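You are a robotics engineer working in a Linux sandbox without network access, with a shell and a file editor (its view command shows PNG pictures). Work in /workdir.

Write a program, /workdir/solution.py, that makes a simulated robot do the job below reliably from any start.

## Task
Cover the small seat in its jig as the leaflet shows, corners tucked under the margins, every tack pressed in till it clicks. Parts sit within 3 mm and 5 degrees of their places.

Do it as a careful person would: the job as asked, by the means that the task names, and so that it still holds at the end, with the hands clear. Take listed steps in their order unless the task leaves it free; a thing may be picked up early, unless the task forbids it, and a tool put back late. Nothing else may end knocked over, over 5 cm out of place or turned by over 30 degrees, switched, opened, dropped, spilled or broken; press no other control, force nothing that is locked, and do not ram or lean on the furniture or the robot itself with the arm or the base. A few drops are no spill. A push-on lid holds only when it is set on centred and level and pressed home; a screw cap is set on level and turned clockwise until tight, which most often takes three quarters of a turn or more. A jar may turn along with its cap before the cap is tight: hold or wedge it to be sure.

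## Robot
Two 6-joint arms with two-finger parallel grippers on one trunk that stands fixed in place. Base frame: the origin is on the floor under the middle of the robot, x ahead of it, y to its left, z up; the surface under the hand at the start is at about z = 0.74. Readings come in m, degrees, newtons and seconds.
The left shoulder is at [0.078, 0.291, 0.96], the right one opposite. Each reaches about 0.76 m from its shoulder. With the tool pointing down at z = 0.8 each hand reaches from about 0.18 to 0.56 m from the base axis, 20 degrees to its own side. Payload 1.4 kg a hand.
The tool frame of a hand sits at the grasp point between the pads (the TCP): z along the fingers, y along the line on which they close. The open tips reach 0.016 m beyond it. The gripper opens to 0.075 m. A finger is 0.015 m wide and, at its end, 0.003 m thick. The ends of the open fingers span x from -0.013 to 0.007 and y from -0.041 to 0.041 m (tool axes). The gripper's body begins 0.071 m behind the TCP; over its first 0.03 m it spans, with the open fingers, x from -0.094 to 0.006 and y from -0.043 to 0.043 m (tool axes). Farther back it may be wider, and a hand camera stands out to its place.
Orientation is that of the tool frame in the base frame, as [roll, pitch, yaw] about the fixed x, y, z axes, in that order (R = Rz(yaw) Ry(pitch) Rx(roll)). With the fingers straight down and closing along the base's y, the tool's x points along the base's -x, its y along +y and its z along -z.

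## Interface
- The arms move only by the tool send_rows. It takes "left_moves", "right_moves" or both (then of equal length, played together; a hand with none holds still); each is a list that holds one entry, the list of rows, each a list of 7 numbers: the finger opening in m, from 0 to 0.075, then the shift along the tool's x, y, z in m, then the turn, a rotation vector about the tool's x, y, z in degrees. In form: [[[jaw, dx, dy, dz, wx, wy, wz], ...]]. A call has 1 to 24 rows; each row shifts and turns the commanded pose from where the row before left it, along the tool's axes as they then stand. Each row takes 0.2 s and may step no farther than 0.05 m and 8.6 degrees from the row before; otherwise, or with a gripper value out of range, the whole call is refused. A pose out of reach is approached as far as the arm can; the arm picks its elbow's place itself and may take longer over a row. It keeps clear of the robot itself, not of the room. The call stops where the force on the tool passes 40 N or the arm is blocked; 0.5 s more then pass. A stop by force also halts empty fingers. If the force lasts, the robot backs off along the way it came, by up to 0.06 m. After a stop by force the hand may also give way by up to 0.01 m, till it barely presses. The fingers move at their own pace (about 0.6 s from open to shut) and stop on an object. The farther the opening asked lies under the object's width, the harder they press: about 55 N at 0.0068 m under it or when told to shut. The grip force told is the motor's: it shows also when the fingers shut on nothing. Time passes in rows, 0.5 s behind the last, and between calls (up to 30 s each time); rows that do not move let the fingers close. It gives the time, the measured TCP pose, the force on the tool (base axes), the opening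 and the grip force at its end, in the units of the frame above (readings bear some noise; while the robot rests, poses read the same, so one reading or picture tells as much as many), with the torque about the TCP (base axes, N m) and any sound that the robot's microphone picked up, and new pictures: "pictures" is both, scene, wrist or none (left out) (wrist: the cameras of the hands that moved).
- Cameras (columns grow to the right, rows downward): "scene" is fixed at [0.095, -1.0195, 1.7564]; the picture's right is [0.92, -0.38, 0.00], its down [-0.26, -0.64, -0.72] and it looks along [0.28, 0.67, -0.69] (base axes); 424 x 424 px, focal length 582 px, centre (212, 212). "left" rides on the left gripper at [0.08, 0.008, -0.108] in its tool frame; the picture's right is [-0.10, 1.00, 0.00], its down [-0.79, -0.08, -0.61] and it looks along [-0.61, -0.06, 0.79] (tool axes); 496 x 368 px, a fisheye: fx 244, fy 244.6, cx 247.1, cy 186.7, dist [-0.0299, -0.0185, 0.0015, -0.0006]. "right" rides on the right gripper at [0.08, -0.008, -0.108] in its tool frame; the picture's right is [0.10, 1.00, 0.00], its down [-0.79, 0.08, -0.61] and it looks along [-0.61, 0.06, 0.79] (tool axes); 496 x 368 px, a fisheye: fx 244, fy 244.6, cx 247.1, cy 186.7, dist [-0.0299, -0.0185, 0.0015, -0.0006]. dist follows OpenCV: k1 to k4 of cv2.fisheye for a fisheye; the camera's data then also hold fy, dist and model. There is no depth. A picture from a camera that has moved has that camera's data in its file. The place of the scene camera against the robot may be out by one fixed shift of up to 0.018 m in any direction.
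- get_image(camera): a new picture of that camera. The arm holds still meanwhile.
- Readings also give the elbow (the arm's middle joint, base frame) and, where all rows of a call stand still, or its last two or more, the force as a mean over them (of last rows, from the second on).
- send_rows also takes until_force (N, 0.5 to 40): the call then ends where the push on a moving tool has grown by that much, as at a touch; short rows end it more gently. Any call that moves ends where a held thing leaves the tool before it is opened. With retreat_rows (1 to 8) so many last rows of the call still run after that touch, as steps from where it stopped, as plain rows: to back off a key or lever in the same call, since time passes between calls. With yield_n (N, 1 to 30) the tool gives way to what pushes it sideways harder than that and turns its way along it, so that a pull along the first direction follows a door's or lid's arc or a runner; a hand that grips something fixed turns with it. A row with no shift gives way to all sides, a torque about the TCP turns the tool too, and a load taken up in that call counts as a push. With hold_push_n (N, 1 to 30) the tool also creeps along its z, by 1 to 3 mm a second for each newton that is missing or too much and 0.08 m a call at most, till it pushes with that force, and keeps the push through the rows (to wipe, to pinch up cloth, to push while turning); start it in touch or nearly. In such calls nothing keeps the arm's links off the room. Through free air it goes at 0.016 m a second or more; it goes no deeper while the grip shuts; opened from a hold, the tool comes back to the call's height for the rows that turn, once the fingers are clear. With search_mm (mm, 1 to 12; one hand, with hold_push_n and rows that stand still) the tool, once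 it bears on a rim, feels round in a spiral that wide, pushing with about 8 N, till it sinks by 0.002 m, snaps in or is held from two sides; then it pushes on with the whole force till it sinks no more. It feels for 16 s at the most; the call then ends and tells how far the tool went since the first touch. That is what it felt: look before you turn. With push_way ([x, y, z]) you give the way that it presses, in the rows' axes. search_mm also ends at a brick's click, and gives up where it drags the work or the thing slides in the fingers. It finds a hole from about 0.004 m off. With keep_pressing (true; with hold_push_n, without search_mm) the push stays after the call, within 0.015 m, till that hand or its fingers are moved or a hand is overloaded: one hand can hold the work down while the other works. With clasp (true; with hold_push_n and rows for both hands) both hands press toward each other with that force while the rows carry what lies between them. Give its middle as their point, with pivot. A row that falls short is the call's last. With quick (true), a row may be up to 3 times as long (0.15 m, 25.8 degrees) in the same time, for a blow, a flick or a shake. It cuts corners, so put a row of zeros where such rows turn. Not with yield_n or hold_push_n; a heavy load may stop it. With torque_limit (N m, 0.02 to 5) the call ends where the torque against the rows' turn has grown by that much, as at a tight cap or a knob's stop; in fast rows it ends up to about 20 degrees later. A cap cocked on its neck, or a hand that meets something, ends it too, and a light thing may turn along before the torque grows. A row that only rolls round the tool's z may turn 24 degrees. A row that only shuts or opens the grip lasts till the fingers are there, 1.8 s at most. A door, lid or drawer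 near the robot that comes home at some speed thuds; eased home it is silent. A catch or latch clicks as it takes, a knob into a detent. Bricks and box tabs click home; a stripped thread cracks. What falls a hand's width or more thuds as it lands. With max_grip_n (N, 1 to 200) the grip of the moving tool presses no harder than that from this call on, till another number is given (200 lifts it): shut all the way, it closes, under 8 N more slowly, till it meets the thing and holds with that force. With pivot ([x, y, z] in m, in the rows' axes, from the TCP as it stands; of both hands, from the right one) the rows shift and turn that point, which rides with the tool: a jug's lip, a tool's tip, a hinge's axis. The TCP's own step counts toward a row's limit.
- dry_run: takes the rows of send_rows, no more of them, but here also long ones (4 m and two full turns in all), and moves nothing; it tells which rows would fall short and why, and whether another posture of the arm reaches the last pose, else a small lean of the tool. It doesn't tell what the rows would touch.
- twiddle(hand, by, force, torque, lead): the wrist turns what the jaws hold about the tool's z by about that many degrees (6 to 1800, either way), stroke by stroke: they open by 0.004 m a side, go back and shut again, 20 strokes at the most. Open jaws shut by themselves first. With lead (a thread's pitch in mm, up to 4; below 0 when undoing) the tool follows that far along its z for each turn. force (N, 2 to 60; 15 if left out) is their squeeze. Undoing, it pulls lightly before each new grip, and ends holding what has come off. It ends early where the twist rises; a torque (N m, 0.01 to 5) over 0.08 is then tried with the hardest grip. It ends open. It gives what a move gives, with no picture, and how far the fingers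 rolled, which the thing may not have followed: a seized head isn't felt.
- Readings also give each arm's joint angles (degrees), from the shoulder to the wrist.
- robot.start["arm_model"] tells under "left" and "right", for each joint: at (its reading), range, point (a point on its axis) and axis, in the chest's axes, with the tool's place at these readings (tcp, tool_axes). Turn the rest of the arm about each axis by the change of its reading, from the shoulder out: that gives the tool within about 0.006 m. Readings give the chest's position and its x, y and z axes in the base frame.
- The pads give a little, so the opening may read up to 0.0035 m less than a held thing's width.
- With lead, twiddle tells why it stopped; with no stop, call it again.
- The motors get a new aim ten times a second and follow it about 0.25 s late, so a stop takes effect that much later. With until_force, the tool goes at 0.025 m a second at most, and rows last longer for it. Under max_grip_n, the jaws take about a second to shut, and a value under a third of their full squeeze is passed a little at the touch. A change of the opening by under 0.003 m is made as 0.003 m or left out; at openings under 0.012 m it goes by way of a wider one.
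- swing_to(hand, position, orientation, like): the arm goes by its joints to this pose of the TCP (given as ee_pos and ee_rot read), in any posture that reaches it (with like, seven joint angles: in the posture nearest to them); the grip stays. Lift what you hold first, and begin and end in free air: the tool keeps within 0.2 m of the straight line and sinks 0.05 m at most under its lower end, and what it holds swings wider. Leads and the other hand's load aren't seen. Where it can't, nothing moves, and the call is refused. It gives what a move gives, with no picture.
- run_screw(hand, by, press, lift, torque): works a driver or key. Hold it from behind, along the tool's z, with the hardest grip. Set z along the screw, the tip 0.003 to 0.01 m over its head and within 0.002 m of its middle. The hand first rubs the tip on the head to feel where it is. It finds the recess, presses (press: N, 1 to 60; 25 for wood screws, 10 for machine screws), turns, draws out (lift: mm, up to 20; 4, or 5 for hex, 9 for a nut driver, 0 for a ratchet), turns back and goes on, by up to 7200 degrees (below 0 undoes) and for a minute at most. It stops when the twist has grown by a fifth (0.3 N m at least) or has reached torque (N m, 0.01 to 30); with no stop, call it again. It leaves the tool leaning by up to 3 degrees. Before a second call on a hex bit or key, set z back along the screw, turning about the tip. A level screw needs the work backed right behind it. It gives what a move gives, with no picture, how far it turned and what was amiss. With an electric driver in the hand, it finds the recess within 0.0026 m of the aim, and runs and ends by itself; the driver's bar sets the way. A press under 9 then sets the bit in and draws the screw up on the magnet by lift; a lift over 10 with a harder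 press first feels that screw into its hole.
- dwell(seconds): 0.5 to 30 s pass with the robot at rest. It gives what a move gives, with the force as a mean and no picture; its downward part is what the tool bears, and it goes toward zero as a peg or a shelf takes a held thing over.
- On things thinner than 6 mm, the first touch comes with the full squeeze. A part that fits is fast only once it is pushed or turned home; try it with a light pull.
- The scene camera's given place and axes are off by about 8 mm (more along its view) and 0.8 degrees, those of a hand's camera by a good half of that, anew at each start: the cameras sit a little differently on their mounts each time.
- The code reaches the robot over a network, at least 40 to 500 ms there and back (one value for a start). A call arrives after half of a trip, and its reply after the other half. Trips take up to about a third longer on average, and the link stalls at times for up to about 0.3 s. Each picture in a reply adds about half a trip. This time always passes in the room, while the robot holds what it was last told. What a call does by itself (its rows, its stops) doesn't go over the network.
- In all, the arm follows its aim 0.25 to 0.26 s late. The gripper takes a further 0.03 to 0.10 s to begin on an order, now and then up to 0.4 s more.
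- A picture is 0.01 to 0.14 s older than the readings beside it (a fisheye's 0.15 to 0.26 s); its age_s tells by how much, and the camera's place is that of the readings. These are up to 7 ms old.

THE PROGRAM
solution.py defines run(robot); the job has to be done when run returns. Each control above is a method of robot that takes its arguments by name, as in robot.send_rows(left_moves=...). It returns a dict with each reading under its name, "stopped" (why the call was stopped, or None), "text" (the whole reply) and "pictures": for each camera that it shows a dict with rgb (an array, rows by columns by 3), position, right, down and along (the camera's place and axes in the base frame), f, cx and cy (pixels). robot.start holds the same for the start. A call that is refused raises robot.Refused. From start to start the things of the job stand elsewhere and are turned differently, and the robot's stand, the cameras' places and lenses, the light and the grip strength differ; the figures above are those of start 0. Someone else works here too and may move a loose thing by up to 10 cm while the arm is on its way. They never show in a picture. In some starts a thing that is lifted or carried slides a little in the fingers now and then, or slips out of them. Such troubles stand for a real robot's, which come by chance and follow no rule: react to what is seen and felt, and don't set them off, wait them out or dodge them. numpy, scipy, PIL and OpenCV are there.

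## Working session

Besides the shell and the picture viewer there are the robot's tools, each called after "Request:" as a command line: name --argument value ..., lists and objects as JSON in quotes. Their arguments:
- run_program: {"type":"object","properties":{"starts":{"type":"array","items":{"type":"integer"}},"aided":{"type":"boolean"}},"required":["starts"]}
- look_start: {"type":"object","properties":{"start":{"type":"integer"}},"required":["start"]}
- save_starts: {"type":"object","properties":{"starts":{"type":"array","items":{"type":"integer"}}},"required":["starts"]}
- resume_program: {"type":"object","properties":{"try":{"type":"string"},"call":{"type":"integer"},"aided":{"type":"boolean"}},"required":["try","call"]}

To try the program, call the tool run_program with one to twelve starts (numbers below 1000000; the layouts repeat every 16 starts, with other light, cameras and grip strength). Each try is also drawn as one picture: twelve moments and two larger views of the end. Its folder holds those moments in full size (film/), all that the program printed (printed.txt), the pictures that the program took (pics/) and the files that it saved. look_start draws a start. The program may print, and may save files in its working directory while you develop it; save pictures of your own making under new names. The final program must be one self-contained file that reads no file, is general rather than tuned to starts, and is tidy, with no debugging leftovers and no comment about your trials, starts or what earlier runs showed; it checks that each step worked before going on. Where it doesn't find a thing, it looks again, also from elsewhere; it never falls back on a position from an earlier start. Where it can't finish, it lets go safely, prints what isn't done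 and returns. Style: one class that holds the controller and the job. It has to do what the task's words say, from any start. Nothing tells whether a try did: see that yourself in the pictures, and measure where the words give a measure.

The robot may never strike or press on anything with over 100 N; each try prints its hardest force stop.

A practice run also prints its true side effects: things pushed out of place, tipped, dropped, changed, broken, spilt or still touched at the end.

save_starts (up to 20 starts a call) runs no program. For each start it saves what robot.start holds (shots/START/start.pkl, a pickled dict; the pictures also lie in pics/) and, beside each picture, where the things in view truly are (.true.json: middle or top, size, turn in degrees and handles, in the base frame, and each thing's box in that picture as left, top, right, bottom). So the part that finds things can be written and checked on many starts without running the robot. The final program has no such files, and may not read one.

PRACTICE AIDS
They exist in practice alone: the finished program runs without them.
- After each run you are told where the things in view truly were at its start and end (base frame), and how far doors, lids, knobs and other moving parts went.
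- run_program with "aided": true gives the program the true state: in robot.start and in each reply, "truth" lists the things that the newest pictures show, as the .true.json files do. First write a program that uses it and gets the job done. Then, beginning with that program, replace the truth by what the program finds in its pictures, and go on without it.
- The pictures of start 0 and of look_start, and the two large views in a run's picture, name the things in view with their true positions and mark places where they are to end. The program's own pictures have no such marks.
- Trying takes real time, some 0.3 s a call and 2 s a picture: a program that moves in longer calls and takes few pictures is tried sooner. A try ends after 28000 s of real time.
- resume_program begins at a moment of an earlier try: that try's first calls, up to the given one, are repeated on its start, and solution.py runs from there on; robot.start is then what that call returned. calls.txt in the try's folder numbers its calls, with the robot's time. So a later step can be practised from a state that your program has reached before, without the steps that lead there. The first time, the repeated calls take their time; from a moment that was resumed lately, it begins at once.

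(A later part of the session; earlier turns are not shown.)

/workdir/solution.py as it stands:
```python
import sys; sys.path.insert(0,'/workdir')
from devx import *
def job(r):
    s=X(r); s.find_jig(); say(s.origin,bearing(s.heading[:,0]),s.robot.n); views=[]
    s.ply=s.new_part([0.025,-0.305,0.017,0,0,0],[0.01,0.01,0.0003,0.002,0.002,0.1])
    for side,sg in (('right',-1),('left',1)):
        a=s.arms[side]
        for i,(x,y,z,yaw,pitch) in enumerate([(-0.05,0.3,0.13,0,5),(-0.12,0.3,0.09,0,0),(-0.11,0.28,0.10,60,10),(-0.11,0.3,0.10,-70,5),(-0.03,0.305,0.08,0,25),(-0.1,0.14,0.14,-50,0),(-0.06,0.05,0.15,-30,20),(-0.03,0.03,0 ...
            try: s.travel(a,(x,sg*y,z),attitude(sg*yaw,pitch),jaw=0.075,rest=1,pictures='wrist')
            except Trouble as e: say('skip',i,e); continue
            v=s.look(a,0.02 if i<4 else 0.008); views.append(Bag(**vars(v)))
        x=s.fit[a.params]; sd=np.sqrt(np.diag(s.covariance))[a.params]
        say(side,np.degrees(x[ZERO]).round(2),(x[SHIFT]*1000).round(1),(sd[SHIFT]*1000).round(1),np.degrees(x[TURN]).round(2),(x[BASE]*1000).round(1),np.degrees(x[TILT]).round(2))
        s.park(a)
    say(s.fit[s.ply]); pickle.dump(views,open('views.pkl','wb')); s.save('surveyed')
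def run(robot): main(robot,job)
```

```bash
cd /workdir && ls && wc -l core.py devx.py solution.py && cat core.py
```

```text
__pycache__
cal1.py
cal2.py
core.py
dev.py
devx.py
kin.py
mont.py
old_core1.py
pics
reach.py
runs
shots
solution.py
start0
t1.py
t2.py
t3.py
t4.py
t5.py
t6.py
t7.py
t8.py
t9.py
v
vis.py
  912 core.py
   93 devx.py
   16 solution.py
 1021 total
from types import SimpleNamespace as Bag

import cv2
import numpy as np
from scipy.linalg import solve_triangular
from scipy.spatial.transform import Rotation

SIDES = ('left', 'right')
JOINTS = [0, 1, 3, 4, 5, 6]
UP = np.array([0., 0., 1.])
TIP = 0.016

# The jig's frame: origin on the mat under the middle of the seat, x away from the robot, z up.
RACK_HOLES = np.array([(-0.145, s * 0.305 + k * 0.045, 0.015) for s in (1, -1) for k in range(-2, 3)])
PLY_HOLES = np.array([(s * 0.076, k * 0.06, 0.) for s in (1, -1) for k in (-1, 0, 1)]
                     + [(s * 0.03, k * 0.101, 0.) for s in (1, -1) for k in (1, -1)])

FINGER_HOLES = np.array([(0., 0.029, 0.), (0., -0.029, 0.)])
TABLE, TABLE_EDGE, MAT_FRONT, MAT_SIDE = -0.012, -0.236, -0.21, 0.44
FIXTURES = [(TABLE_EDGE, 1, -1, 1, -1, TABLE), (MAT_FRONT, 0.15, -MAT_SIDE, MAT_SIDE, -1, 0),
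            (-0.157, -0.133, 0.1925, 0.4175, -1, 0.015), (-0.157, -0.133, -0.4175, -0.1925, -1, 0.015),
            (0.16, 1, -0.22, 0.22, -1, 0.06), (0.185, 1, -0.22, 0.22, -1, 0.14), (0.22, 1, -0.22, 0.22, -1, 0.32)]
MAT_COLOUR = np.array([74., 90., 78.], np.float32)
HEAD_RADIUS, HEAD_HALF, PIN_RADIUS, PIN_END = 0.008, 0.004, 0.0018, 0.018
STEEP = 33
FINGERTIP = np.array([0.005, 0., 0.0165])

# A finger's outline in the tool's axes: x, z and its thickness there.
FINGER = np.array([(0.006, -0.051, 0.023), (0.006, -0.03, 0.014), (0.006, -0.015, 0.008), (0.006, -0.006, 0.006),
                   (0.006, 0., 0.0045), (0.006, 0.005, 0.0037), (0.006, 0.01, 0.003), (0.006, 0.0145, 0.0025),
                   (0.002, 0.0165, 0.0025), (-0.004, 0.0165, 0.0025), (-0.009, 0.014, 0.0025), (-0.013, 0.011, 0.003),
                   (-0.018, 0.007, 0.0035), (-0.024, 0.002, 0.0045), (-0.033, -0.005, 0.006), (-0.048, -0.017, 0.009),
                   (-0.07, -0.034, 0.016), (-0.092, -0.051, 0.023)])
# Balls (x, y, z, radius) that cover the rest of the hand: the rail, the motor, the wrist and the camera.
HAND = np.array([(x, y, -0.08, 0.02) for x in (-0.012, -0.044, -0.078) for y in (-0.032, 0, 0.032)]
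                + [(-0.044, 0, -0.125, 0.036), (-0.044, 0, -0.19, 0.055), (0.086, 0, -0.117, 0.012)]
                + [(x, 0, -0.12, 0.008) for x in (0.01, 0.035, 0.06)])

# An arm's errors: joint zeros, camera shift and turn, base shift and tilt, sag, link lengths, play, lens.
ZERO, SHIFT, TURN, BASE, TILT, SAG, LINK, PLAY, LENS = (
    slice(a, b) for a, b in zip((0, 6, 9, 12, 15, 17, 21, 23, 26), (6, 9, 12, 15, 17, 21, 23, 26, 29)))
ARM_PRIOR = np.r_[np.zeros(17), np.radians([0.03, 0.1, 0.8, 0.8]), 0, 0, np.radians([0.11, 0.04, 0.04]), 0, 0.5, 0.5]
ARM_SPREAD = np.r_[np.radians([2, 1, 1, 1.2, 1.2, 4]), [0.003] * 3, np.radians([0.4] * 3), [0.015] * 3,
                   np.radians([1, 1]), np.radians([0.08, 0.12, 0.4, 1]), 0.001, 0.001, np.radians([0.05] * 3),
                   0.002, 0.4, 0.4]
STIFFNESS = np.array([80., 80., 80., 10., 10., 10.])
SLACK = np.radians([0.06, 0.04, 0.05, 0.1, 0.08, 0.08])


def unit(v):
    v = np.asarray(v, float)
    return v / np.linalg.norm(v, axis=-1, keepdims=True)


def skew(v):
    return np.array([[0, -v[2], v[1]], [v[2], 0, -v[0]], [-v[1], v[0], 0]])


def turn(v):
    """The rotation matrix of a rotation vector."""
    return cv2.Rodrigues(np.asarray(v, float))[0]


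def rotvec(rot):
    return Rotation.from_matrix(rot).as_rotvec()


def squared(rot):
    u, _, v = np.linalg.svd(rot)
    return u @ v


def about_z(degrees):
    return turn(UP * np.radians(degrees))


def wrap(degrees):
    return (degrees + 180) % 360 - 180


def bearing(v):
    return np.degrees(np.arctan2(v[1], v[0]))


def attitude(yaw=0., pitch=0., roll=0.):
    """A tool that faces along yaw, its fingers swung forward by pitch and to the right by roll."""
    return (about_z(yaw) @ turn([-np.radians(roll), 0, 0]) @ turn([0, -np.radians(pitch), 0])
            @ np.diag([-1., 1., -1.]))


def forward(arm, q):
    """Tool place and axes, joint points and joint axes at the joint angles q (radians)."""
    rot, shift, points, axes = np.eye(3), np.zeros(3), [], []
    for point, axis, angle in zip(arm.points, arm.axes, q - arm.q0):
        points.append(rot @ point + shift)
        axes.append(rot @ axis)
        rot = rot @ turn(axis * angle)
        shift = points[-1] - rot @ point
    return rot @ arm.tcp + shift, rot @ arm.tool, np.array(points), np.array(axes)


def inverse(arm, pos, rot, q):
    """Joint angles near q for a tool pose, or None."""
    last = np.inf
    for _ in range(40):
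        p, r, points, axes = forward(arm, q)
        miss = np.r_[pos - p, 0.2 * rotvec(rot @ r.T)]
        size = np.linalg.norm(miss)
        if size < 2e-5:
            return q
        if abs(last - size) < 1e-5:
            break
        last = size
        jac = np.vstack([np.cross(axes, p - points).T, 0.2 * axes.T])
        step = np.linalg.solve(jac.T @ jac + 1e-6 * np.eye(6), jac.T @ miss)
        q = np.clip(q + step * min(1, 0.5 / np.abs(step).max()), arm.low, arm.high)
    return None


def weight_torques(rot, points, axes):
    """About what the arm's own weight puts on joints two to five."""
    masses = [((points[1] + points[2]) / 2, 1.3), ((points[2] + points[3]) / 2, 1.0), (points[3], 0.4),
              (points[4], 0.4), (points[5] + 0.03 * rot[:, 2], 0.7)]
    torques = []
    for j in range(1, 5):
        lever = sum(mass * (place - points[j]) for place, mass in masses[j - 1:])
        torques.append(9.81 * (axes[j, 1] * lever[0] - axes[j, 0] * lever[1]))
    return np.array(torques)


def to_pixels(lens, points):
    """Pixels of points that are given in the camera's axes."""
    r = np.hypot(points[..., 0], points[..., 1]) + 1e-12
    angle = np.arctan2(r, points[..., 2])
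    if lens.dist is None:
        bent = np.tan(np.minimum(angle, 1.5))
    else:
        bent = angle * np.polyval(np.r_[lens.dist[::-1], 1], np.minimum(angle, 1.6) ** 2)
    return points[..., :2] * (bent / r)[..., None] * lens.focal + lens.centre


def to_rays(lens, pixels):
    m = (np.asarray(pixels, float) - lens.centre) / lens.focal
    bent = np.linalg.norm(m, axis=-1) + 1e-12
    angle = np.arctan(bent)
    if lens.dist is not None:
        for _ in range(8):
            angle = bent / np.polyval(np.r_[lens.dist[::-1], 1], angle ** 2)
    return np.concatenate([m * (np.sin(angle) / bent)[..., None], np.cos(angle)[..., None]], -1)


def project(view, points):
    return to_pixels(view.lens, (np.asarray(points, float) - view.pos) @ view.rot)


def on_level(view, pixels, z):
    rays = to_rays(view.lens, pixels) @ view.rot.T
    return view.pos + rays * ((z - view.pos[2]) / np.minimum(rays[..., 2], -1e-6))[..., None]


def sample(image, pixels):
    flat = np.asarray(pixels, np.float32).reshape(-1, 2)
    grid = np.resize(flat, (-(-len(flat) // 1024), 1024, 2))
    values = cv2.remap(image, grid, None, cv2.INTER_LINEAR)
    return values.reshape(-1, *image.shape[2:])[:len(flat)].reshape(*np.shape(pixels)[:-1], *image.shape[2:])


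def wood_holes(rgb):
    """Middles of the small dark spots that have wood all round."""
    red = rgb[..., 0]
    ground = cv2.blur(cv2.morphologyEx(rgb, cv2.MORPH_CLOSE, cv2.getStructuringElement(cv2.MORPH_ELLIPSE, (17, 17))),
                      (5, 5))
    woody = (ground[..., 0] > 1.1 * ground[..., 1]) & (ground[..., 1] > 1.15 * ground[..., 2]) & (ground[..., 0] > 40)
    count, labels, boxes, _ = cv2.connectedComponentsWithStats(((red < 0.7 * ground[..., 0]) & woody).astype(np.uint8))
    found = []
    for i in range(1, count):
        x, y, w, h, area = boxes[i]
        if area < 3 or max(w, h) > 18 or min(x, y, red.shape[1] - x - w, red.shape[0] - y - h) < 4:
            continue
        window = np.s_[y - 3:y + h + 3, x - 3:x + w + 3]
        spot = (labels[window] == i).astype(np.uint8)
        inner = cv2.dilate(spot, np.ones((3, 3)))
        ring = rgb[window][cv2.dilate(spot, np.ones((5, 5))) > inner]
        level = np.median(ring[:, 0])
        wood = (ring[:, 0] > 1.08 * ring[:, 1]) & (ring[:, 1] > 1.12 * ring[:, 2])
        weight = np.clip(0.92 - red[window] / level, 0, 0.45) * inner
        if wood.mean() > 0.95 and ring[:, 0].min() > 0.7 * level and weight.sum() > 1:
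            rows, columns = np.mgrid[window]
            found.append([(weight * columns).sum() / weight.sum(), (weight * rows).sum() / weight.sum()])
    return np.array(found).reshape(-1, 2)


def match_pattern(pattern, seen, turns, reach, tolerance):
    """Lay a flat pattern on seen points: (score, pairs, turn, shift) of the best fit."""
    best = (0, [], 0, np.zeros(2))
    middle = pattern.mean(0)
    for angle in turns if len(seen) else ():
        turned = (pattern - middle) @ about_z(angle)[:2, :2].T + middle
        offsets = seen[None] - turned[:, None]
        shifts = offsets.reshape(-1, 2)
        shifts = shifts[np.linalg.norm(shifts, axis=1) < reach]
        if not len(shifts):
            continue
        gaps = np.linalg.norm(offsets[None] - shifts[:, None, None], axis=-1)
        scores = np.clip(1 - (gaps.min(2) / tolerance) ** 2, 0, 1).sum(1) - 0.3 * np.linalg.norm(shifts, axis=1) / reach
        k = scores.argmax()
        if scores[k] > best[0]:
            pairs = [(i, row.argmin()) for i, row in enumerate(gaps[k]) if row.min() < tolerance]
            best = (scores[k], pairs, angle, shifts[k])
    return best


def ramp(values, low, high):
    return np.clip((values - low) / (high - low), 0, 1)


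def hand_balls(jaw):
    """The hand as balls (x, y, z, radius) in the tool's axes."""
    x, z, thickness = FINGER.T
    return np.vstack([np.c_[x, side * (jaw / 2 + part * thickness), z, 0 * z] for side in (1, -1) for part in (0, 1)]
                     + [HAND])


def box_gaps(points, boxes):
    """Distances from points to boxes (x, x, y, y, z, z); below zero inside."""
    outside = np.maximum(boxes[:, 0::2] - points[:, None], points[:, None] - boxes[:, 1::2])
    return np.linalg.norm(np.maximum(outside, 0), axis=-1) + np.minimum(outside.max(-1), 0)


def tack_gaps(points, tack):
    along = (points - tack.head) @ tack.axis
    across = np.linalg.norm(points - tack.head - along[:, None] * tack.axis, axis=1)
    outside = np.c_[np.abs(along) - HEAD_HALF, across - HEAD_RADIUS]
    head = np.linalg.norm(np.maximum(outside, 0), axis=1) + np.minimum(outside.max(1), 0)
    return np.minimum(head, np.hypot(along - np.clip(along, 0, PIN_END - PIN_RADIUS), across) - PIN_RADIUS)


def tack_extent(axis, way):
    """How far a tack reaches from the middle of its head along a direction."""
    share = axis @ way
    return max(HEAD_HALF * abs(share) + HEAD_RADIUS * np.sqrt(max(1 - share ** 2, 0)), PIN_END * share)


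def finger_extent(rot, way):
    """How far the fingers reach from the tool's point along a direction."""
    return (FINGER[:, :2] @ (way @ rot)[::2]).max()


def tack_axis(yaw, rise):
    yaw, rise = np.radians(yaw), np.radians(rise)
    return np.stack([np.cos(yaw) * np.cos(rise), np.sin(yaw) * np.cos(rise), np.sin(rise) + 0 * yaw], -1)


def tack_match(patch, heads, axes):
    """How much of a patch each tack pose (the head's middle, the way of the pin) explains; about 1 at best."""
    offsets = heads - patch.eye
    scale = (patch.distance / (offsets @ patch.ray))[:, None]
    spots = (patch.grid[None] - (offsets @ patch.plane.T * scale)[:, None]) / scale[..., None]
    flat = axes @ patch.plane.T + 1e-9
    side_on, facing = np.linalg.norm(flat, axis=1)[:, None], -(axes @ patch.ray)[:, None]
    flat = flat / side_on
    along = spots[..., 0] * flat[:, :1] + spots[..., 1] * flat[:, 1:]
    across = np.abs(spots[..., 1] * flat[:, :1] - spots[..., 0] * flat[:, 1:])
    bulge = np.abs(facing) * np.sqrt(np.maximum(HEAD_RADIUS ** 2 - across ** 2, 0))
    head = ramp(np.maximum(across - HEAD_RADIUS, np.abs(along) - HEAD_HALF * side_on - bulge), 0.0007, -0.0007)
    nearest = np.clip(along, HEAD_HALF * side_on, (PIN_END - PIN_RADIUS) * side_on)
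    pin = ramp(np.hypot(along - nearest, across) - PIN_RADIUS, 0.0007, -0.0007)
    pin = pin * (1 - head * (facing < 0))
    return (head * (1 - pin)) @ patch.head + pin @ patch.pin


class Trouble(Exception):
    """A step that didn't work."""


class SeatCoverer:
    def __init__(self, robot):
        self.robot = robot
        self.reply = robot.start
        self.arms = {side: self.make_arm(side, k) for k, side in enumerate(SIDES)}
        self.origin, self.heading = np.array([0.5, 0., 0.752]), np.eye(3)
        self.prior, self.spread = np.tile(ARM_PRIOR, 2), np.tile(ARM_SPREAD, 2)
        self.fit = self.prior.copy()
        self.covariance = np.diag(self.spread ** 2)
        self.sightings, self.tacks, self.fixtures = [], [], []
        self.boxes = {'seat': (-0.12, 0.12, -0.145, 0.145, -1, 0.076), 'foam': (-0.07, 0.12, 0.185, 0.425, -1, 0.039),
                      'ply': (-0.07, 0.12, -0.425, -0.185, -1, 0.017)}
        self.take(robot.start)
        for arm in self.arms.values():
            arm.aim = arm.now.pos, arm.now.rot

    # ---------------------------------------------------------------- the arms and their errors

    def make_arm(self, side, index):
        start = self.robot.start
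        model, picture = start['arm_model'][side], start['pictures'][side]
        chest, axes = np.array(start['chest position']), np.array(start['chest axes']).T
        limits = np.radians(model['range'])[JOINTS]
        arm = Bag(side=side, params=slice(index * len(ARM_PRIOR), (index + 1) * len(ARM_PRIOR)),
                  q0=np.radians(model['at'])[JOINTS], low=limits[:, 0] + 0.03, high=limits[:, 1] - 0.03,
                  points=np.array(model['point'])[JOINTS] @ axes.T + chest,
                  axes=unit(np.array(model['axis'])[JOINTS] @ axes.T), tcp=axes @ model['tcp'] + chest,
                  tool=squared(axes @ np.array(model['tool_axes']).T), now=None, slack=np.zeros(6), slack_at=None,
                  jaw=min(0.075, start[side + '_width']), mat=MAT_COLOUR, reach_down=0.)
        arm.low[2] = np.radians(21)
        rot = Rotation.from_euler('xyz', start[side + '_ee_rot'], degrees=True).as_matrix()
        arm.camera_pos = rot.T @ (picture['position'] - np.array(start[side + '_ee_pos']))
        arm.camera_rot = rot.T @ squared(np.array([picture[k] for k in ('right', 'down', 'along')]).T)
        arm.lens = Bag(focal=np.array([picture['f'], picture['fy']]), centre=np.array([picture['cx'], picture['cy']]),
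                       dist=np.array(picture['dist']))
        return arm

    def take(self, reply):
        """Keep the readings of a reply."""
        self.reply = reply
        for side, arm in self.arms.items():
            q = np.radians(reply[side + '_joint angles'])[JOINTS]
            lag = np.zeros(6) if arm.now is None else np.clip(arm.now.lag + (q - arm.now.q) / np.radians(0.15), -1, 1)
< truncated lines 350-678 >
...0, 0.06), (25, 0.06), (25, 0.1), (35, 0.13)):
            for turned in turns:
                rot = attitude(self.radial(arm, point) + turned, pitch)
                pos = point - rot @ (arm.camera_pos + (distance + farther) * np.array([-0.33, 0, 0.944]))
                if self.clearance(pos, rot, 0.06) > 0.012 and self.reaches(arm, pos, rot, 0):
                    return pos, rot
        return None

    # ---------------------------------------------------------------- moving

    def send(self, arm, rows, rest=0, pictures='none', **options):
        """Play rows and then so many still ones, 24 to a call; a picture comes with the last call only."""
        rows = rows + [[float(arm.jaw)] + [0.] * 6] * rest
        for i in range(0, len(rows), 24):
            shown = pictures if i + 24 >= len(rows) else 'none'
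            self.take(self.robot.send_rows(**{arm.side + '_moves': [rows[i:i + 24]]}, pictures=shown, **options))
            if self.reply['stopped']:
                arm.aim = arm.now.pos, arm.now.rot
                break
        return self.reply

    def rows_to(self, arm, pos, rot, step):
        """Rows that take the arm's aim straight to a pose as the readings give it."""
        here, axes = arm.aim
        twist = rotvec(axes.T @ rot)
        count = int(max(np.linalg.norm(pos - here) / step, np.degrees(np.linalg.norm(twist)) / 8.4)) + 1
        rows = []
        for _ in range(count):
            rows.append([float(v) for v in (arm.jaw, *(axes.T @ (pos - here) / count), *np.degrees(twist / count))])
            axes = axes @ turn(twist / count)
        arm.aim = pos, rot
        return rows

    def move(self, arm, *poses, step=0.03, **options):
        """Go through poses of the jig's frame in straight lines."""
        goals = [self.posture(arm, np.asarray(pos, float), rot) for pos, rot in poses]
        if any(goal is None for goal in goals):
            raise Trouble(f'a place is out of the {arm.side} arm\'s reach')
        return self.send(arm, [row for goal in goals for row in self.rows_to(arm, goal.pos, goal.rot, step)], **options)

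    def nudge(self, arm, shift, spin=(0, 0, 0), step=0.01, **options):
        """Shift and turn the aim by so much in the jig's frame."""
        pos, rot = arm.aim
        return self.send(arm, self.rows_to(arm, pos + self.heading @ shift, turn(self.heading @ spin) @ rot, step),
                         **options)

    def lag(self, arm):
        """How far the tool is from its aim, in the jig's axes."""
        return self.heading.T @ (arm.now.pos - arm.aim[0])

    def resync(self, arm):
        """In free air the tool follows its aim; where it is far off, the robot has cut the aim short."""
        off = np.linalg.norm(self.lag(arm)) > 0.012 or np.linalg.norm(rotvec(arm.aim[1].T @ arm.now.rot)) > 0.05
        if off:
            arm.aim = arm.now.pos, arm.now.rot
        return off

    def settle(self, arm, pos, rot, within=0.0006, tries=4):
        """In free air, take out what the soft joints left over."""
        for _ in range(tries):
            here, axes = self.tool(arm)
            if np.linalg.norm(pos - here) < within:
                break
            self.nudge(arm, 0.85 * (pos - here), 0.6 * rotvec(rot @ axes.T), rest=1)
            self.resync(arm)
        if np.linalg.norm(pos - self.tool(arm)[0]) > within + 0.004:
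            raise Trouble(f'the {arm.side} hand doesn\'t get to its place')

    def raised(self, arm, pos, rot, level):
        """Joint angles for a pose lifted to a level, drawn in if it is out of reach there."""
        inward = unit((self.heading.T @ (arm.points[0] - self.origin) - pos) * [1, 1, 0])
        for back in (0, 0.02, 0.05, -0.03, -0.06):
            goal = self.posture(arm, np.r_[pos[:2], max(pos[2], level)] + back * inward, rot)
            if goal is not None:
                return goal.q
        return None

    def route(self, arm, pos, rot, goal):
        """Joint angles from here to a goal, by way of the lowest level at which the hand stays clear."""
        here, axes = self.tool(arm)
        offset = self.heading @ here + self.origin - arm.now.pos, self.heading @ pos + self.origin - goal.pos
        twist = (rotvec(self.heading @ axes @ arm.now.rot.T), rotvec(self.heading @ rot @ goal.rot.T))
        best = (-np.inf, None)
        for level in (-1, 0.06, 0.09, 0.125, 0.16, 0.21):
            stops = [arm.now.q, goal.q]
            if level > 0:
                if level < min(here[2], pos[2]):
                    continue
                stops[1:1] = [self.raised(arm, p, r, level) for p, r in ((here, axes), (pos, rot)) if p[2] < level]
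                if any(q is None for q in stops):
                    continue
            legs = [np.linspace(a, b, int(np.abs((b - a) * [2, 2, 1.5, 1, 1, 1]).max() / 0.13) + 2)[1:]
                    for a, b in zip(stops, stops[1:])]
            way = np.vstack([arm.now.q] + legs)
            gaps, places = [], []
            for share, q in zip(np.linspace(0, 1, len(way)), way):
                p, r = forward(arm, q)[:2]
                p = self.heading.T @ (p + (1 - share) * offset[0] + share * offset[1] - self.origin)
                r = self.heading.T @ turn((1 - share) * twist[0] + share * twist[1]) @ r
                gaps.append(self.clearance(p, r, max(arm.jaw, arm.width)))
                places.append(p)
            gone = np.r_[0, np.cumsum(np.linalg.norm(np.diff(places, axis=0), axis=1))]
            wanted = np.minimum(0.7 * gaps[0] + 0.2 * gone, 0.7 * gaps[-1] + 0.2 * (gone[-1] - gone))
            spare = (gaps - np.minimum(wanted, 0.025 + arm.reach_down))[1:-1].min(initial=1)
            if spare > best[0] and min(gaps[1:]) > min(0, gaps[0]):
                best = (spare, legs)
                if spare > -0.001:
                    break
        if best[1] is None:
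            raise Trouble(f'the {arm.side} hand has no clear way')
        return best[1]

    def travel(self, arm, pos, rot, jaw=None, **options):
        """Go to a pose in free air, by the joints and over whatever is in the way."""
        self.resync(arm)
        pos = np.asarray(pos, float)
        goal = self.posture(arm, pos, rot)
        if goal is None:
            raise Trouble(f'a place is out of the {arm.side} arm\'s reach')
        arm.jaw = arm.jaw if jaw is None else jaw
        rows = []
        for leg in self.route(arm, pos, rot, goal):
            for q in leg:
                rows += self.rows_to(arm, *forward(arm, q)[:2], 0.048)
            rows.append([float(arm.jaw)] + [0.] * 6)
        self.send(arm, rows, **options)
        if self.resync(arm) or self.reply['stopped']:
            raise Trouble(f'the {arm.side} arm was stopped on its way')
        return self.reply

    def grip(self, arm, jaw, force=None, **options):
        arm.jaw = jaw
        if force is not None:
            options['max_grip_n'] = force
        self.send(arm, [], rest=1 if force is None else 4, **options)
        return arm.width

    def press(self, arm, point, force, rows=5, **options):
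        """Lean on a point with a force: put the aim where the soft joints give just that."""
        q = arm.now.q
        pos, _, points, axes = forward(arm, q)
        lever = pos + self.heading @ (point - self.tool(arm)[0]) - points
        bend = np.cross(axes, lever) @ (self.heading @ force) / STIFFNESS
        return self.send(arm, self.rows_to(arm, *forward(arm, q + bend)[:2], 0.02), **options)

    def picture(self, arm):
        """The hand's picture from the last call, or a new one."""
        if arm.side not in self.reply.get('pictures', {}) or self.reply is self.robot.start:
            self.send(arm, [], rest=1, pictures='wrist')
        return self.make_view(arm, self.reply['pictures'][arm.side])

    # ---------------------------------------------------------------- finding the jig

    def park(self, arm):
        side = 1 if arm.side == 'left' else -1
        self.travel(arm, self.heading.T @ ([0.24, side * 0.5, 1.0] - self.origin), self.heading.T @ attitude(side * 45))

    def find_rack(self, arm):
        """Look for the arm's own rack; returns the picture, the marks of its holes and its middle in the base frame."""
        side, holes = (1, RACK_HOLES[:5]) if arm.side == 'left' else (-1, RACK_HOLES[5:])
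        for x, y, z in ((0.38, 0.3, 0.97), (0.38, 0.2, 0.97), (0.38, 0.42, 0.97), (0.3, 0.3, 0.95), (0.44, 0.3, 0.94)):
            self.travel(arm, np.array([x, side * y, z]) - self.origin, attitude(), jaw=0.075, rest=1, pictures='wrist')
            view = self.picture(arm)
            pixels = wood_holes(view.rgb)
            seen = on_level(view, pixels, holes[0, 2])
            for inner in (holes, holes[[0, 1, 2, 4]], holes[[0, 1, 3, 4]], holes[[0, 2, 3, 4]]):
                _, pairs, _, _ = match_pattern(inner[:, :2], seen[:, :2], np.arange(-30, 31, 2), 0.35, 0.006)
                if len(pairs) == len(inner):
                    middle = np.mean([seen[k] - inner[i] + holes[2] for i, k in pairs], 0)
                    return view, [(None, inner[i], pixels[k], 0.15) for i, k in pairs], middle + self.origin
        raise Trouble(f'the {arm.side} rack of the jig is nowhere to be seen')

    def find_jig(self):
        """Set the jig's frame by its two racks."""
        left, right = self.arms.values()
        first, second = (left, right) if left.now.pos[1] > -right.now.pos[1] else (right, left)
        boxes, self.boxes = self.boxes, {'anything': (-0.25, 1, -1, 1, -1, 0.12)}
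        self.park(second)
        found = {}
        for arm in (first, second):
            found[arm.side] = self.find_rack(arm)
            self.park(arm)
        self.heading = about_z(bearing(found['left'][2] - found['right'][2]) - 90)
        self.origin = (found['left'][2] + found['right'][2]) / 2 - self.heading @ RACK_HOLES.mean(0)
        self.boxes, self.fixtures = boxes, FIXTURES
        for view, marks, _ in found.values():
            self.learn(view, marks)

    # ---------------------------------------------------------------- tacks

    def grasps(self, tack):
        """Ways to take a tack, each with its merit: across the head, by the pin or end to end."""
        level = unit(tack.axis * [1, 1, 0] + 1e-9)
        heading = bearing(level)
        if abs(tack.axis[2]) > 0.85:
            ways = [('head', yaw, 0., 0., jaw) for yaw in range(-165, 181, 15) for jaw in (0.028, 0.022)]
        else:
            ways = [(kind, heading + turned + flip, along, aside, jaw) for flip in (0, 180)
                    for kind, turned, places, jaws in (
                        ('head', 0, [(0, 0), (0.003, 0), (-0.003, 0)], (0.028, 0.022)),
                        ('pin', 0, [(0.012, 0), (0.015, 0), (0.018, 0)], (0.014, 0.009)),
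                        ('ends', 90, [(0.007, 0), (0.007, 0.003), (0.007, -0.003)], (0.032,)))
                    for along, aside in places for jaw in jaws]
        for kind, yaw, along, aside, jaw in ways:
            point = tack.head + along * tack.axis + aside * np.cross(UP, level)
            depth = min(0.0045 if kind == 'pin' else 0.006, point[2] - tack.ground - 0.0012)
            for pitch in (-30, -15, 0, 15, 30, 40, 47):
                rot = attitude(yaw, pitch)
                pos = point - rot @ [-0.002 + 0.005 * np.sin(np.radians(pitch)), 0, 0.013]
                pos[2] = point[2] - depth + finger_extent(rot, -UP)
                gap = self.clearance(pos, rot, jaw, tack.ground)
                if gap > -0.0005:
                    merit = (1000 * min(gap, 0.0035) - {'head': 0, 'pin': 1.6, 'ends': 2}[kind] - abs(pitch - 5) / 60
                             - 150 * abs(along * (kind == 'head') + aside) + 20 * jaw)
                    yield Bag(kind=kind, pos=pos, rot=rot, jaw=jaw, yaw=yaw, pitch=pitch, merit=merit)

    def steep_grasp(self, arm, tack, margin=0.002):
        """A grasp with the hand laid back so far that it can then hold the tack pin down, or None."""
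        if abs(tack.axis[2]) > 0.1:
            return None
        rot = attitude(bearing(-tack.axis), -STEEP)
        pos = tack.head + tack.axis * (0.0055 - finger_extent(rot, tack.axis))
        pos[2] = tack.ground + 0.0015 + finger_extent(rot, -UP)
        if self.clearance(pos, rot, 0.027, tack.ground) > margin and self.reaches(arm, pos, rot):
            return Bag(kind='head', pos=pos, rot=rot, jaw=0.027)
        return None

    def lay_bys(self, arm):
        """Free places on the mat, the handiest first, where a tack would lie right for the arm's steep grasp."""
        side = 1 if arm.side == 'left' else -1
        spots = [(x, y) for x in (-0.175, -0.16, -0.185, -0.1, -0.08) for y in np.arange(-0.4, 0.41, 0.025)]
        spots.sort(key=lambda spot: abs(spot[0] + 0.175) + 0.3 * abs(spot[1] - side * 0.08))
        for x, y in spots:
            head = np.array([x, y, HEAD_RADIUS])
            near = min([np.linalg.norm(tack.head - head) for tack in self.tacks], default=1)
            if near < 0.04 or box_gaps(head[None], self.obstacles()[2:]).min() < 0.022:
                continue
            for yaw in (90, -90, 75, -75, 105, -105, 60, -60, 120, -120, 140, -140, 180):
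                tack = Bag(head=head, axis=tack_axis(yaw, 0), ground=0.)
                if all(self.steep_grasp(arm, Bag(head=head + shift, axis=tack_axis(yaw + turned, 0), ground=0.))
                       for shift, turned in ((0, 0), ([0.005, 0, 0], 7), ([-0.005, 0, 0], -7), ([0.005, 0, 0], -7))):
                    yield tack

    def lay_down(self, arm, held, place):
        """The tool's pose that lays a held tack on its side at a place, or None."""
        for pitch, rise in sorted(((pitch, np.degrees(np.arcsin((attitude(0, pitch) @ held.axis)[2])))
                                   for pitch in (0, 15, -15, 30, -30, 40, 47)), key=lambda pair: abs(pair[1]) // 5):
            if not -8 < rise < 22:
                continue
            rot = attitude(bearing(place.axis) - bearing(attitude(0, pitch) @ held.axis), pitch)
            pos = place.head - rot @ held.head
            pos[2] = 0.001 + max(tack_extent(rot @ held.axis, -UP) - (rot @ held.head)[2], finger_extent(rot, -UP))
            if self.clearance(pos, rot, 0.034, 0.) > 0.0025 and self.reaches(arm, pos, rot):
                return pos, rot
        return None

    def stand_pose(self, arm, held, hole):
        """The tool's pose that has a held tack's point at the mouth of a rack's hole, or None."""
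        pitch = min(np.degrees(np.arctan2(held.axis[0], held.axis[2])), 53)
        for turned in (0, 20, -20, 40, -40, 55, -55, 70, -70):
            rot = attitude(self.radial(arm, hole) + turned, pitch)
            pos = hole - rot @ (held.head + PIN_END * held.axis)
            if (min(self.clearance(pos + z * UP, rot, 0.027, hole[2]) for z in (-0.011, 0.02)) > 0.002
                    and self.reaches(arm, pos - 0.011 * UP, rot, 0.035)):
                return pos, rot
        return None
```

```bash
cd /workdir && cat devx.py && cat solution.py && cat runs/012_start14/solution.py
```

```text
import sys, pickle, os, traceback
sys.path.insert(0,'/workdir')
from core import *
np.set_printoptions(precision=4,suppress=True,linewidth=200)
class Rec:
    "records calls"
    def __init__(s,robot):
        s.r=robot; s.start=robot.start; s.Refused=robot.Refused; s.log=[('start',{},robot.start)]; s.n=0; s.truth=robot.start.get('truth')
    def __getattr__(s,name):
        def f(**k):
            r=getattr(s.r,name)(**k); s.n+=1; s.log.append((name,k,r))
            if 'truth' in r: s.truth=r['truth']
            return r
        return f
OUT=None
def say(*a):
    global OUT
    if OUT is None: OUT=open('out.txt','w')
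    print(*a,file=OUT,flush=True)
class X(SeatCoverer):
    def tru(s,name):
        return [t for t in s.robot.truth if name in t['name']]
    def loc(s,c): return s.heading.T@(np.array(c)-s.origin)
    def rep(s,arm,tag=''):
        p,R=s.tool(arm); r=s.reply
        extra=[l for l in r['text'].split('\n') if not l.startswith(('left','right','chest','time_s'))]
        say(f'#{s.robot.n}',tag,'t',r['time_s'],'p',np.round(p*1000,1),'lag',np.round((arm.now.pos-arm.aim[0])*1000,1),'F',arm.force,'w',arm.width,r[arm.side+'_grip_force'],*extra)
    def flaps(s): say('   flaps',{t['name'].replace(' linen',''):t['now'] for t in s.tru('linen') if 'now' in t})
    def save(s,name):
        d={k:v for k,v in vars(s).items() if k!='robot'}
        for v in s.sightings: v.rgb=None
        pickle.dump((d,s.robot.n),open(name+'.pkl','wb')); say('CHECKPOINT',name,s.robot.n)
    @classmethod
    def load(cls,robot,path):
        s=cls.__new__(cls); d,n=pickle.load(open(path,'rb')); vars(s).update(d); s.robot=robot; robot.n=n
        if not hasattr(s,'tacks'):
            s.tacks=[]; s.boxes={'seat': (-0.12, 0.12, -0.145, 0.145, -1, 0.076), 'foam': (-0.07, 0.12, 0.185, 0.425, -1, 0.039),'ply': (-0.07, 0.12, -0.425, -0.185, -1, 0.017)}
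            for a in s.arms.values(): a.mat=MAT_COLOUR; a.reach_down=0.
        if not hasattr(s,'fixtures'): s.fixtures=FIXTURES
        return s
    def snap(s,side): return s.robot.get_image(camera=side)
    def look(s,arm,reach=0.004):
        v=s.picture(arm); H=wood_holes(v.rgb); m=[]
        for k in (0,5): 
            mm=s.hole_marks(v,H,None,RACK_HOLES[k:k+5],reach)
            if len(mm)>=(4 if reach>0.01 else 1): m+=mm
        if s.ply is not None:
            mm=s.hole_marks(v,H,s.ply,PLY_HOLES,reach)
            if len(mm)>=(5 if reach>0.01 else 1): m+=mm
        m+=s.tip_marks(v)
        p0=s.tool(arm)[0]; n=s.learn(v,m); say('   look',arm.side,len(H),len(m),n,'jump',np.round((s.tool(arm)[0]-p0)*1000,1))
        return v
    def joint_move(s,arm,pos,rot,**k):
        g=s.posture(arm,np.array(pos,float),rot)
        if g is None: raise Trouble('reach')
        rows=[]; n=int(np.abs(g.q-arm.now.q).max()/0.12)+1
        for t in np.arange(1,n+1)/n:
            p,R=forward(arm,arm.now.q+t*(g.q-arm.now.q))[:2]
            rows+=s.rows_to(arm,p,R,0.048)
        return s.send(arm,rows,**k)
    def survey(s):
        ply=s.tru('ply')[0]['centre']; s.origin=np.array([ply[0]-0.025,ply[1]+0.305,0.752])
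        s.ply=s.new_part([0.025,-0.305,0.017,0,0,0],[0.0003,0.0003,0.0003,0.002,0.002,0.002])
        for side,sg in (('right',-1),('left',1)):
            a=s.arms[side]; a.jaw=0.02
            for i,(x,y,z,yaw,pitch) in enumerate([(-0.12,0.3,0.17,0,0),(-0.08,0.3,0.11,0,0),(-0.12,0.26,0.10,60,10),(-0.12,0.3,0.10,-70,5),(-0.12,0.3,0.07,0,25),(-0.14,0.22,0.09,-20,-15),(-0.12,0.1,0.14,-60,15),(-0.12,0.3,0.14,0,0)]):
                try: s.joint_move(a,(x,sg*y,z),attitude(sg*yaw,pitch))
                except Trouble: say('skip',i); continue
                s.look(a,0.02 if i<4 else 0.008)
            x=s.fit[a.params]; sd=np.sqrt(np.diag(s.covariance))[a.params]
            say(side,np.degrees(x[ZERO]).round(2),(x[SHIFT]*1000).round(1),(sd[SHIFT]*1000).round(1),np.degrees(x[TURN]).round(2),(x[BASE]*1000).round(1),np.degrees(x[TILT]).round(2))
def main(robot,f):
    rec=Rec(robot)
    try: f(rec)
    except Exception: say(traceback.format_exc()); print('EXC')
    finally: pickle.dump(rec.log,open('log.pkl','wb'))
def cam_at(s,arm,cam,R):
    return np.array(cam)-R@arm.camera_pos,R

def draw_tacks(s,views,found,name,K=3):
    ims=[]
    for v,ts in zip(views,found):
        for t in ts:
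            c=project(v,t.head); x,y=int(c[0]),int(c[1]); r=30
            im=cv2.getRectSubPix(v.rgb,(2*r+1,2*r+1),(x,y)); im=cv2.resize((255*(im/255)**0.7).astype(np.uint8),None,fx=K,fy=K,interpolation=cv2.INTER_CUBIC)
            e1=unit(np.cross(t.axis,[0.3,0.2,1])); e2=np.cross(t.axis,e1); A=np.linspace(0,2*np.pi,24)[:,None]
            f=lambda P:((project(v,P)-[x-r,y-r]+0.5)*K-0.5).round().astype(np.int32)
            for k in (-1,1):
                for u in f(t.head+k*HEAD_HALF*t.axis+HEAD_RADIUS*(np.cos(A)*e1+np.sin(A)*e2)): cv2.circle(im,tuple(map(int,u)),0,(255,0,0))
            cv2.polylines(im,[f(t.head+np.outer([HEAD_HALF,PIN_END],t.axis))],False,(255,0,0))
            cv2.putText(im,'%.2f %d %d %d'%(t.score,*(t.head*1000).round()),(0,10),0,0.4,(255,255,0)); ims.append(im)
    while len(ims)%10: ims.append(0*ims[0])
    cv2.imwrite(name,np.vstack([np.hstack(ims[i:i+10]) for i in range(0,len(ims),10)])[...,::-1])
import sys; sys.path.insert(0,'/workdir')
from devx import *
def job(r):
    s=X(r); s.find_jig(); say(s.origin,bearing(s.heading[:,0]),s.robot.n); views=[]
    s.ply=s.new_part([0.025,-0.305,0.017,0,0,0],[0.01,0.01,0.0003,0.002,0.002,0.1])
    for side,sg in (('right',-1),('left',1)):
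        a=s.arms[side]
        for i,(x,y,z,yaw,pitch) in enumerate([(-0.05,0.3,0.13,0,5),(-0.12,0.3,0.09,0,0),(-0.11,0.28,0.10,60,10),(-0.11,0.3,0.10,-70,5),(-0.03,0.305,0.08,0,25),(-0.1,0.14,0.14,-50,0),(-0.06,0.05,0.15,-30,20),(-0.03,0.03,0.12,-20,30),(-0.13,0.22,0.09,-20,-15)]):
            try: s.travel(a,(x,sg*y,z),attitude(sg*yaw,pitch),jaw=0.075,rest=1,pictures='wrist')
            except Trouble as e: say('skip',i,e); continue
            v=s.look(a,0.02 if i<4 else 0.008); views.append(Bag(**vars(v)))
        x=s.fit[a.params]; sd=np.sqrt(np.diag(s.covariance))[a.params]
        say(side,np.degrees(x[ZERO]).round(2),(x[SHIFT]*1000).round(1),(sd[SHIFT]*1000).round(1),np.degrees(x[TURN]).round(2),(x[BASE]*1000).round(1),np.degrees(x[TILT]).round(2))
        s.park(a)
    say(s.fit[s.ply]); pickle.dump(views,open('views.pkl','wb')); s.save('surveyed')
def run(robot): main(robot,job)
import sys; sys.path.insert(0,'/workdir')
from devx import *
import time
def job(r):
    s=X.load(r,'/workdir/runs/008_start14/surveyed.pkl'); L,A=s.arms['left'],s.arms['right']
    s.travel(L,s.loc((0.25,0.48,1.0)),attitude(40,0))
    def near(p):
        t=min(s.tru('tack'),key=lambda t:np.linalg.norm(s.loc(t['centre'])-p)); say('   truth',np.round(s.loc(t['centre'])*1000),t['tilt'],t['yaw'])
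    def find(views,p):
        v=views[0]; px=min(s.spot_tacks(v),key=lambda q:np.linalg.norm(q-project(v,p))); t=s.fit_tack(views,px)
        say('   tack',np.round(t.head*1000,1),round(bearing(t.axis)),t.axis[2].round(2),t.score.round(2),'mid',np.round((t.head+0.007*t.axis)*1000,1)); near(t.head); return t
    def overhead(p,yaw):
        s.travel(A,*s.vantage(A,np.array([p[0],p[1],0.])),jaw=0.05,rest=1,pictures='wrist'); return s.look(A)
    def take(g,t,v0,force=25):
        s.travel(A,g.pos+[0,0,0.025],g.rot,jaw=g.jaw,rest=1,pictures='wrist'); v=s.look(A)
        t2=find([v,v0],t.head); g.pos=g.pos+t2.head-t.head
        s.move(A,(g.pos+[0,0,0.006],g.rot),step=0.01,rest=1); s.settle(A,g.pos+[0,0,0.006],g.rot); s.rep(A,'over')
        s.nudge(A,g.pos-s.tool(A)[0],step=0.004,rest=1); s.rep(A,'down'); say('   want',np.round(g.pos*1000,1))
        s.grip(A,0,force,pictures='wrist'); s.rep(A,'grip'); s.look(A); p,R=s.tool(A)
        held=Bag(head=R.T@(t2.head-p),axis=R.T@t2.axis); say('   held',held.head,held.axis)
        s.tacks=[k for k in s.tacks if k is not t]
        s.nudge(A,[0,0,0.025],rest=1,pictures='wrist'); s.rep(A,'lift'); s.look(A); near(t2.head+[0,0,0.025])
        return held
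    v=overhead((-0.17,-0.2),0)
    s.tacks=[t for t in (s.fit_tack([v],p) for p in s.spot_tacks(v)) if t is not None and t.score>0.6 and t.head[0]<-0.1]
    say([np.round(t.head*1000) for t in s.tacks])
    for n,p in enumerate([(-0.173,-0.137,0.008),(-0.228,-0.118,-0.004),(-0.195,-0.288,0.008)]):
        p=np.array(p); v=overhead(p,20); t=find([v],p)
        s.tacks=[k for k in s.tacks if np.linalg.norm(k.head-t.head)>0.012]+[t]
        t0=time.time(); G=sorted(s.grasps(t),key=lambda g:-g.merit); 
        def plan():
            for g in G:
                if not s.reaches(A,g.pos,g.rot): continue
                held=Bag(head=g.rot.T@(t.head-g.pos),axis=g.rot.T@t.axis)
                for place in s.lay_bys(A):
                    if s.lay_down(A,held,place): return g,place
        g,place=plan(); spot=place.head; say(place)
        say('grasp',len(G),g,time.time()-t0)
        h=take(g,t,v)
        P,Rp=s.lay_down(A,h,place)
        s.travel(A,P+[0,0,0.02],Rp,rest=1,pictures='wrist'); s.look(A); s.move(A,(P+[0,0,0.0005],Rp),step=0.006,rest=1); s.rep(A,'put'); say('   want',P)
        s.grip(A,0.026); s.nudge(A,[0,0,0.03],rest=1,pictures='wrist'); v=s.look(A); t=find([v],spot); s.tacks.append(t)
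        g=s.steep_grasp(A,t,-1); say('steep',s.clearance(g.pos,g.rot,g.jaw,0))
        h=take(g,t,v)
        hole=RACK_HOLES[9-n]; P,R=s.stand_pose(A,h,hole)
        say('rack',R@h.axis,s.clearance(P-[0,0,0.011],R,0.016,0.015))
        s.travel(A,P+[0,0,0.012],R,rest=1,pictures='wrist'); s.look(A); s.move(A,(P+[0,0,0.004],R),rest=1); s.settle(A,P+[0,0,0.004],R); s.rep(A,'over hole'); say('   want',P); near(hole)
        s.nudge(A,[0,0,-0.015],step=0.003,rest=1,pictures='wrist'); s.rep(A,'in'); near(hole)
        s.grip(A,0.026); s.nudge(A,[0,0,0.03],rest=1,pictures='wrist'); s.look(A); near(hole)
        v=overhead(hole,0); t=find([v],hole+[0,0,0.006]); s.tacks.append(t)
    s.save('end')
def run(robot): main(robot,job)
```

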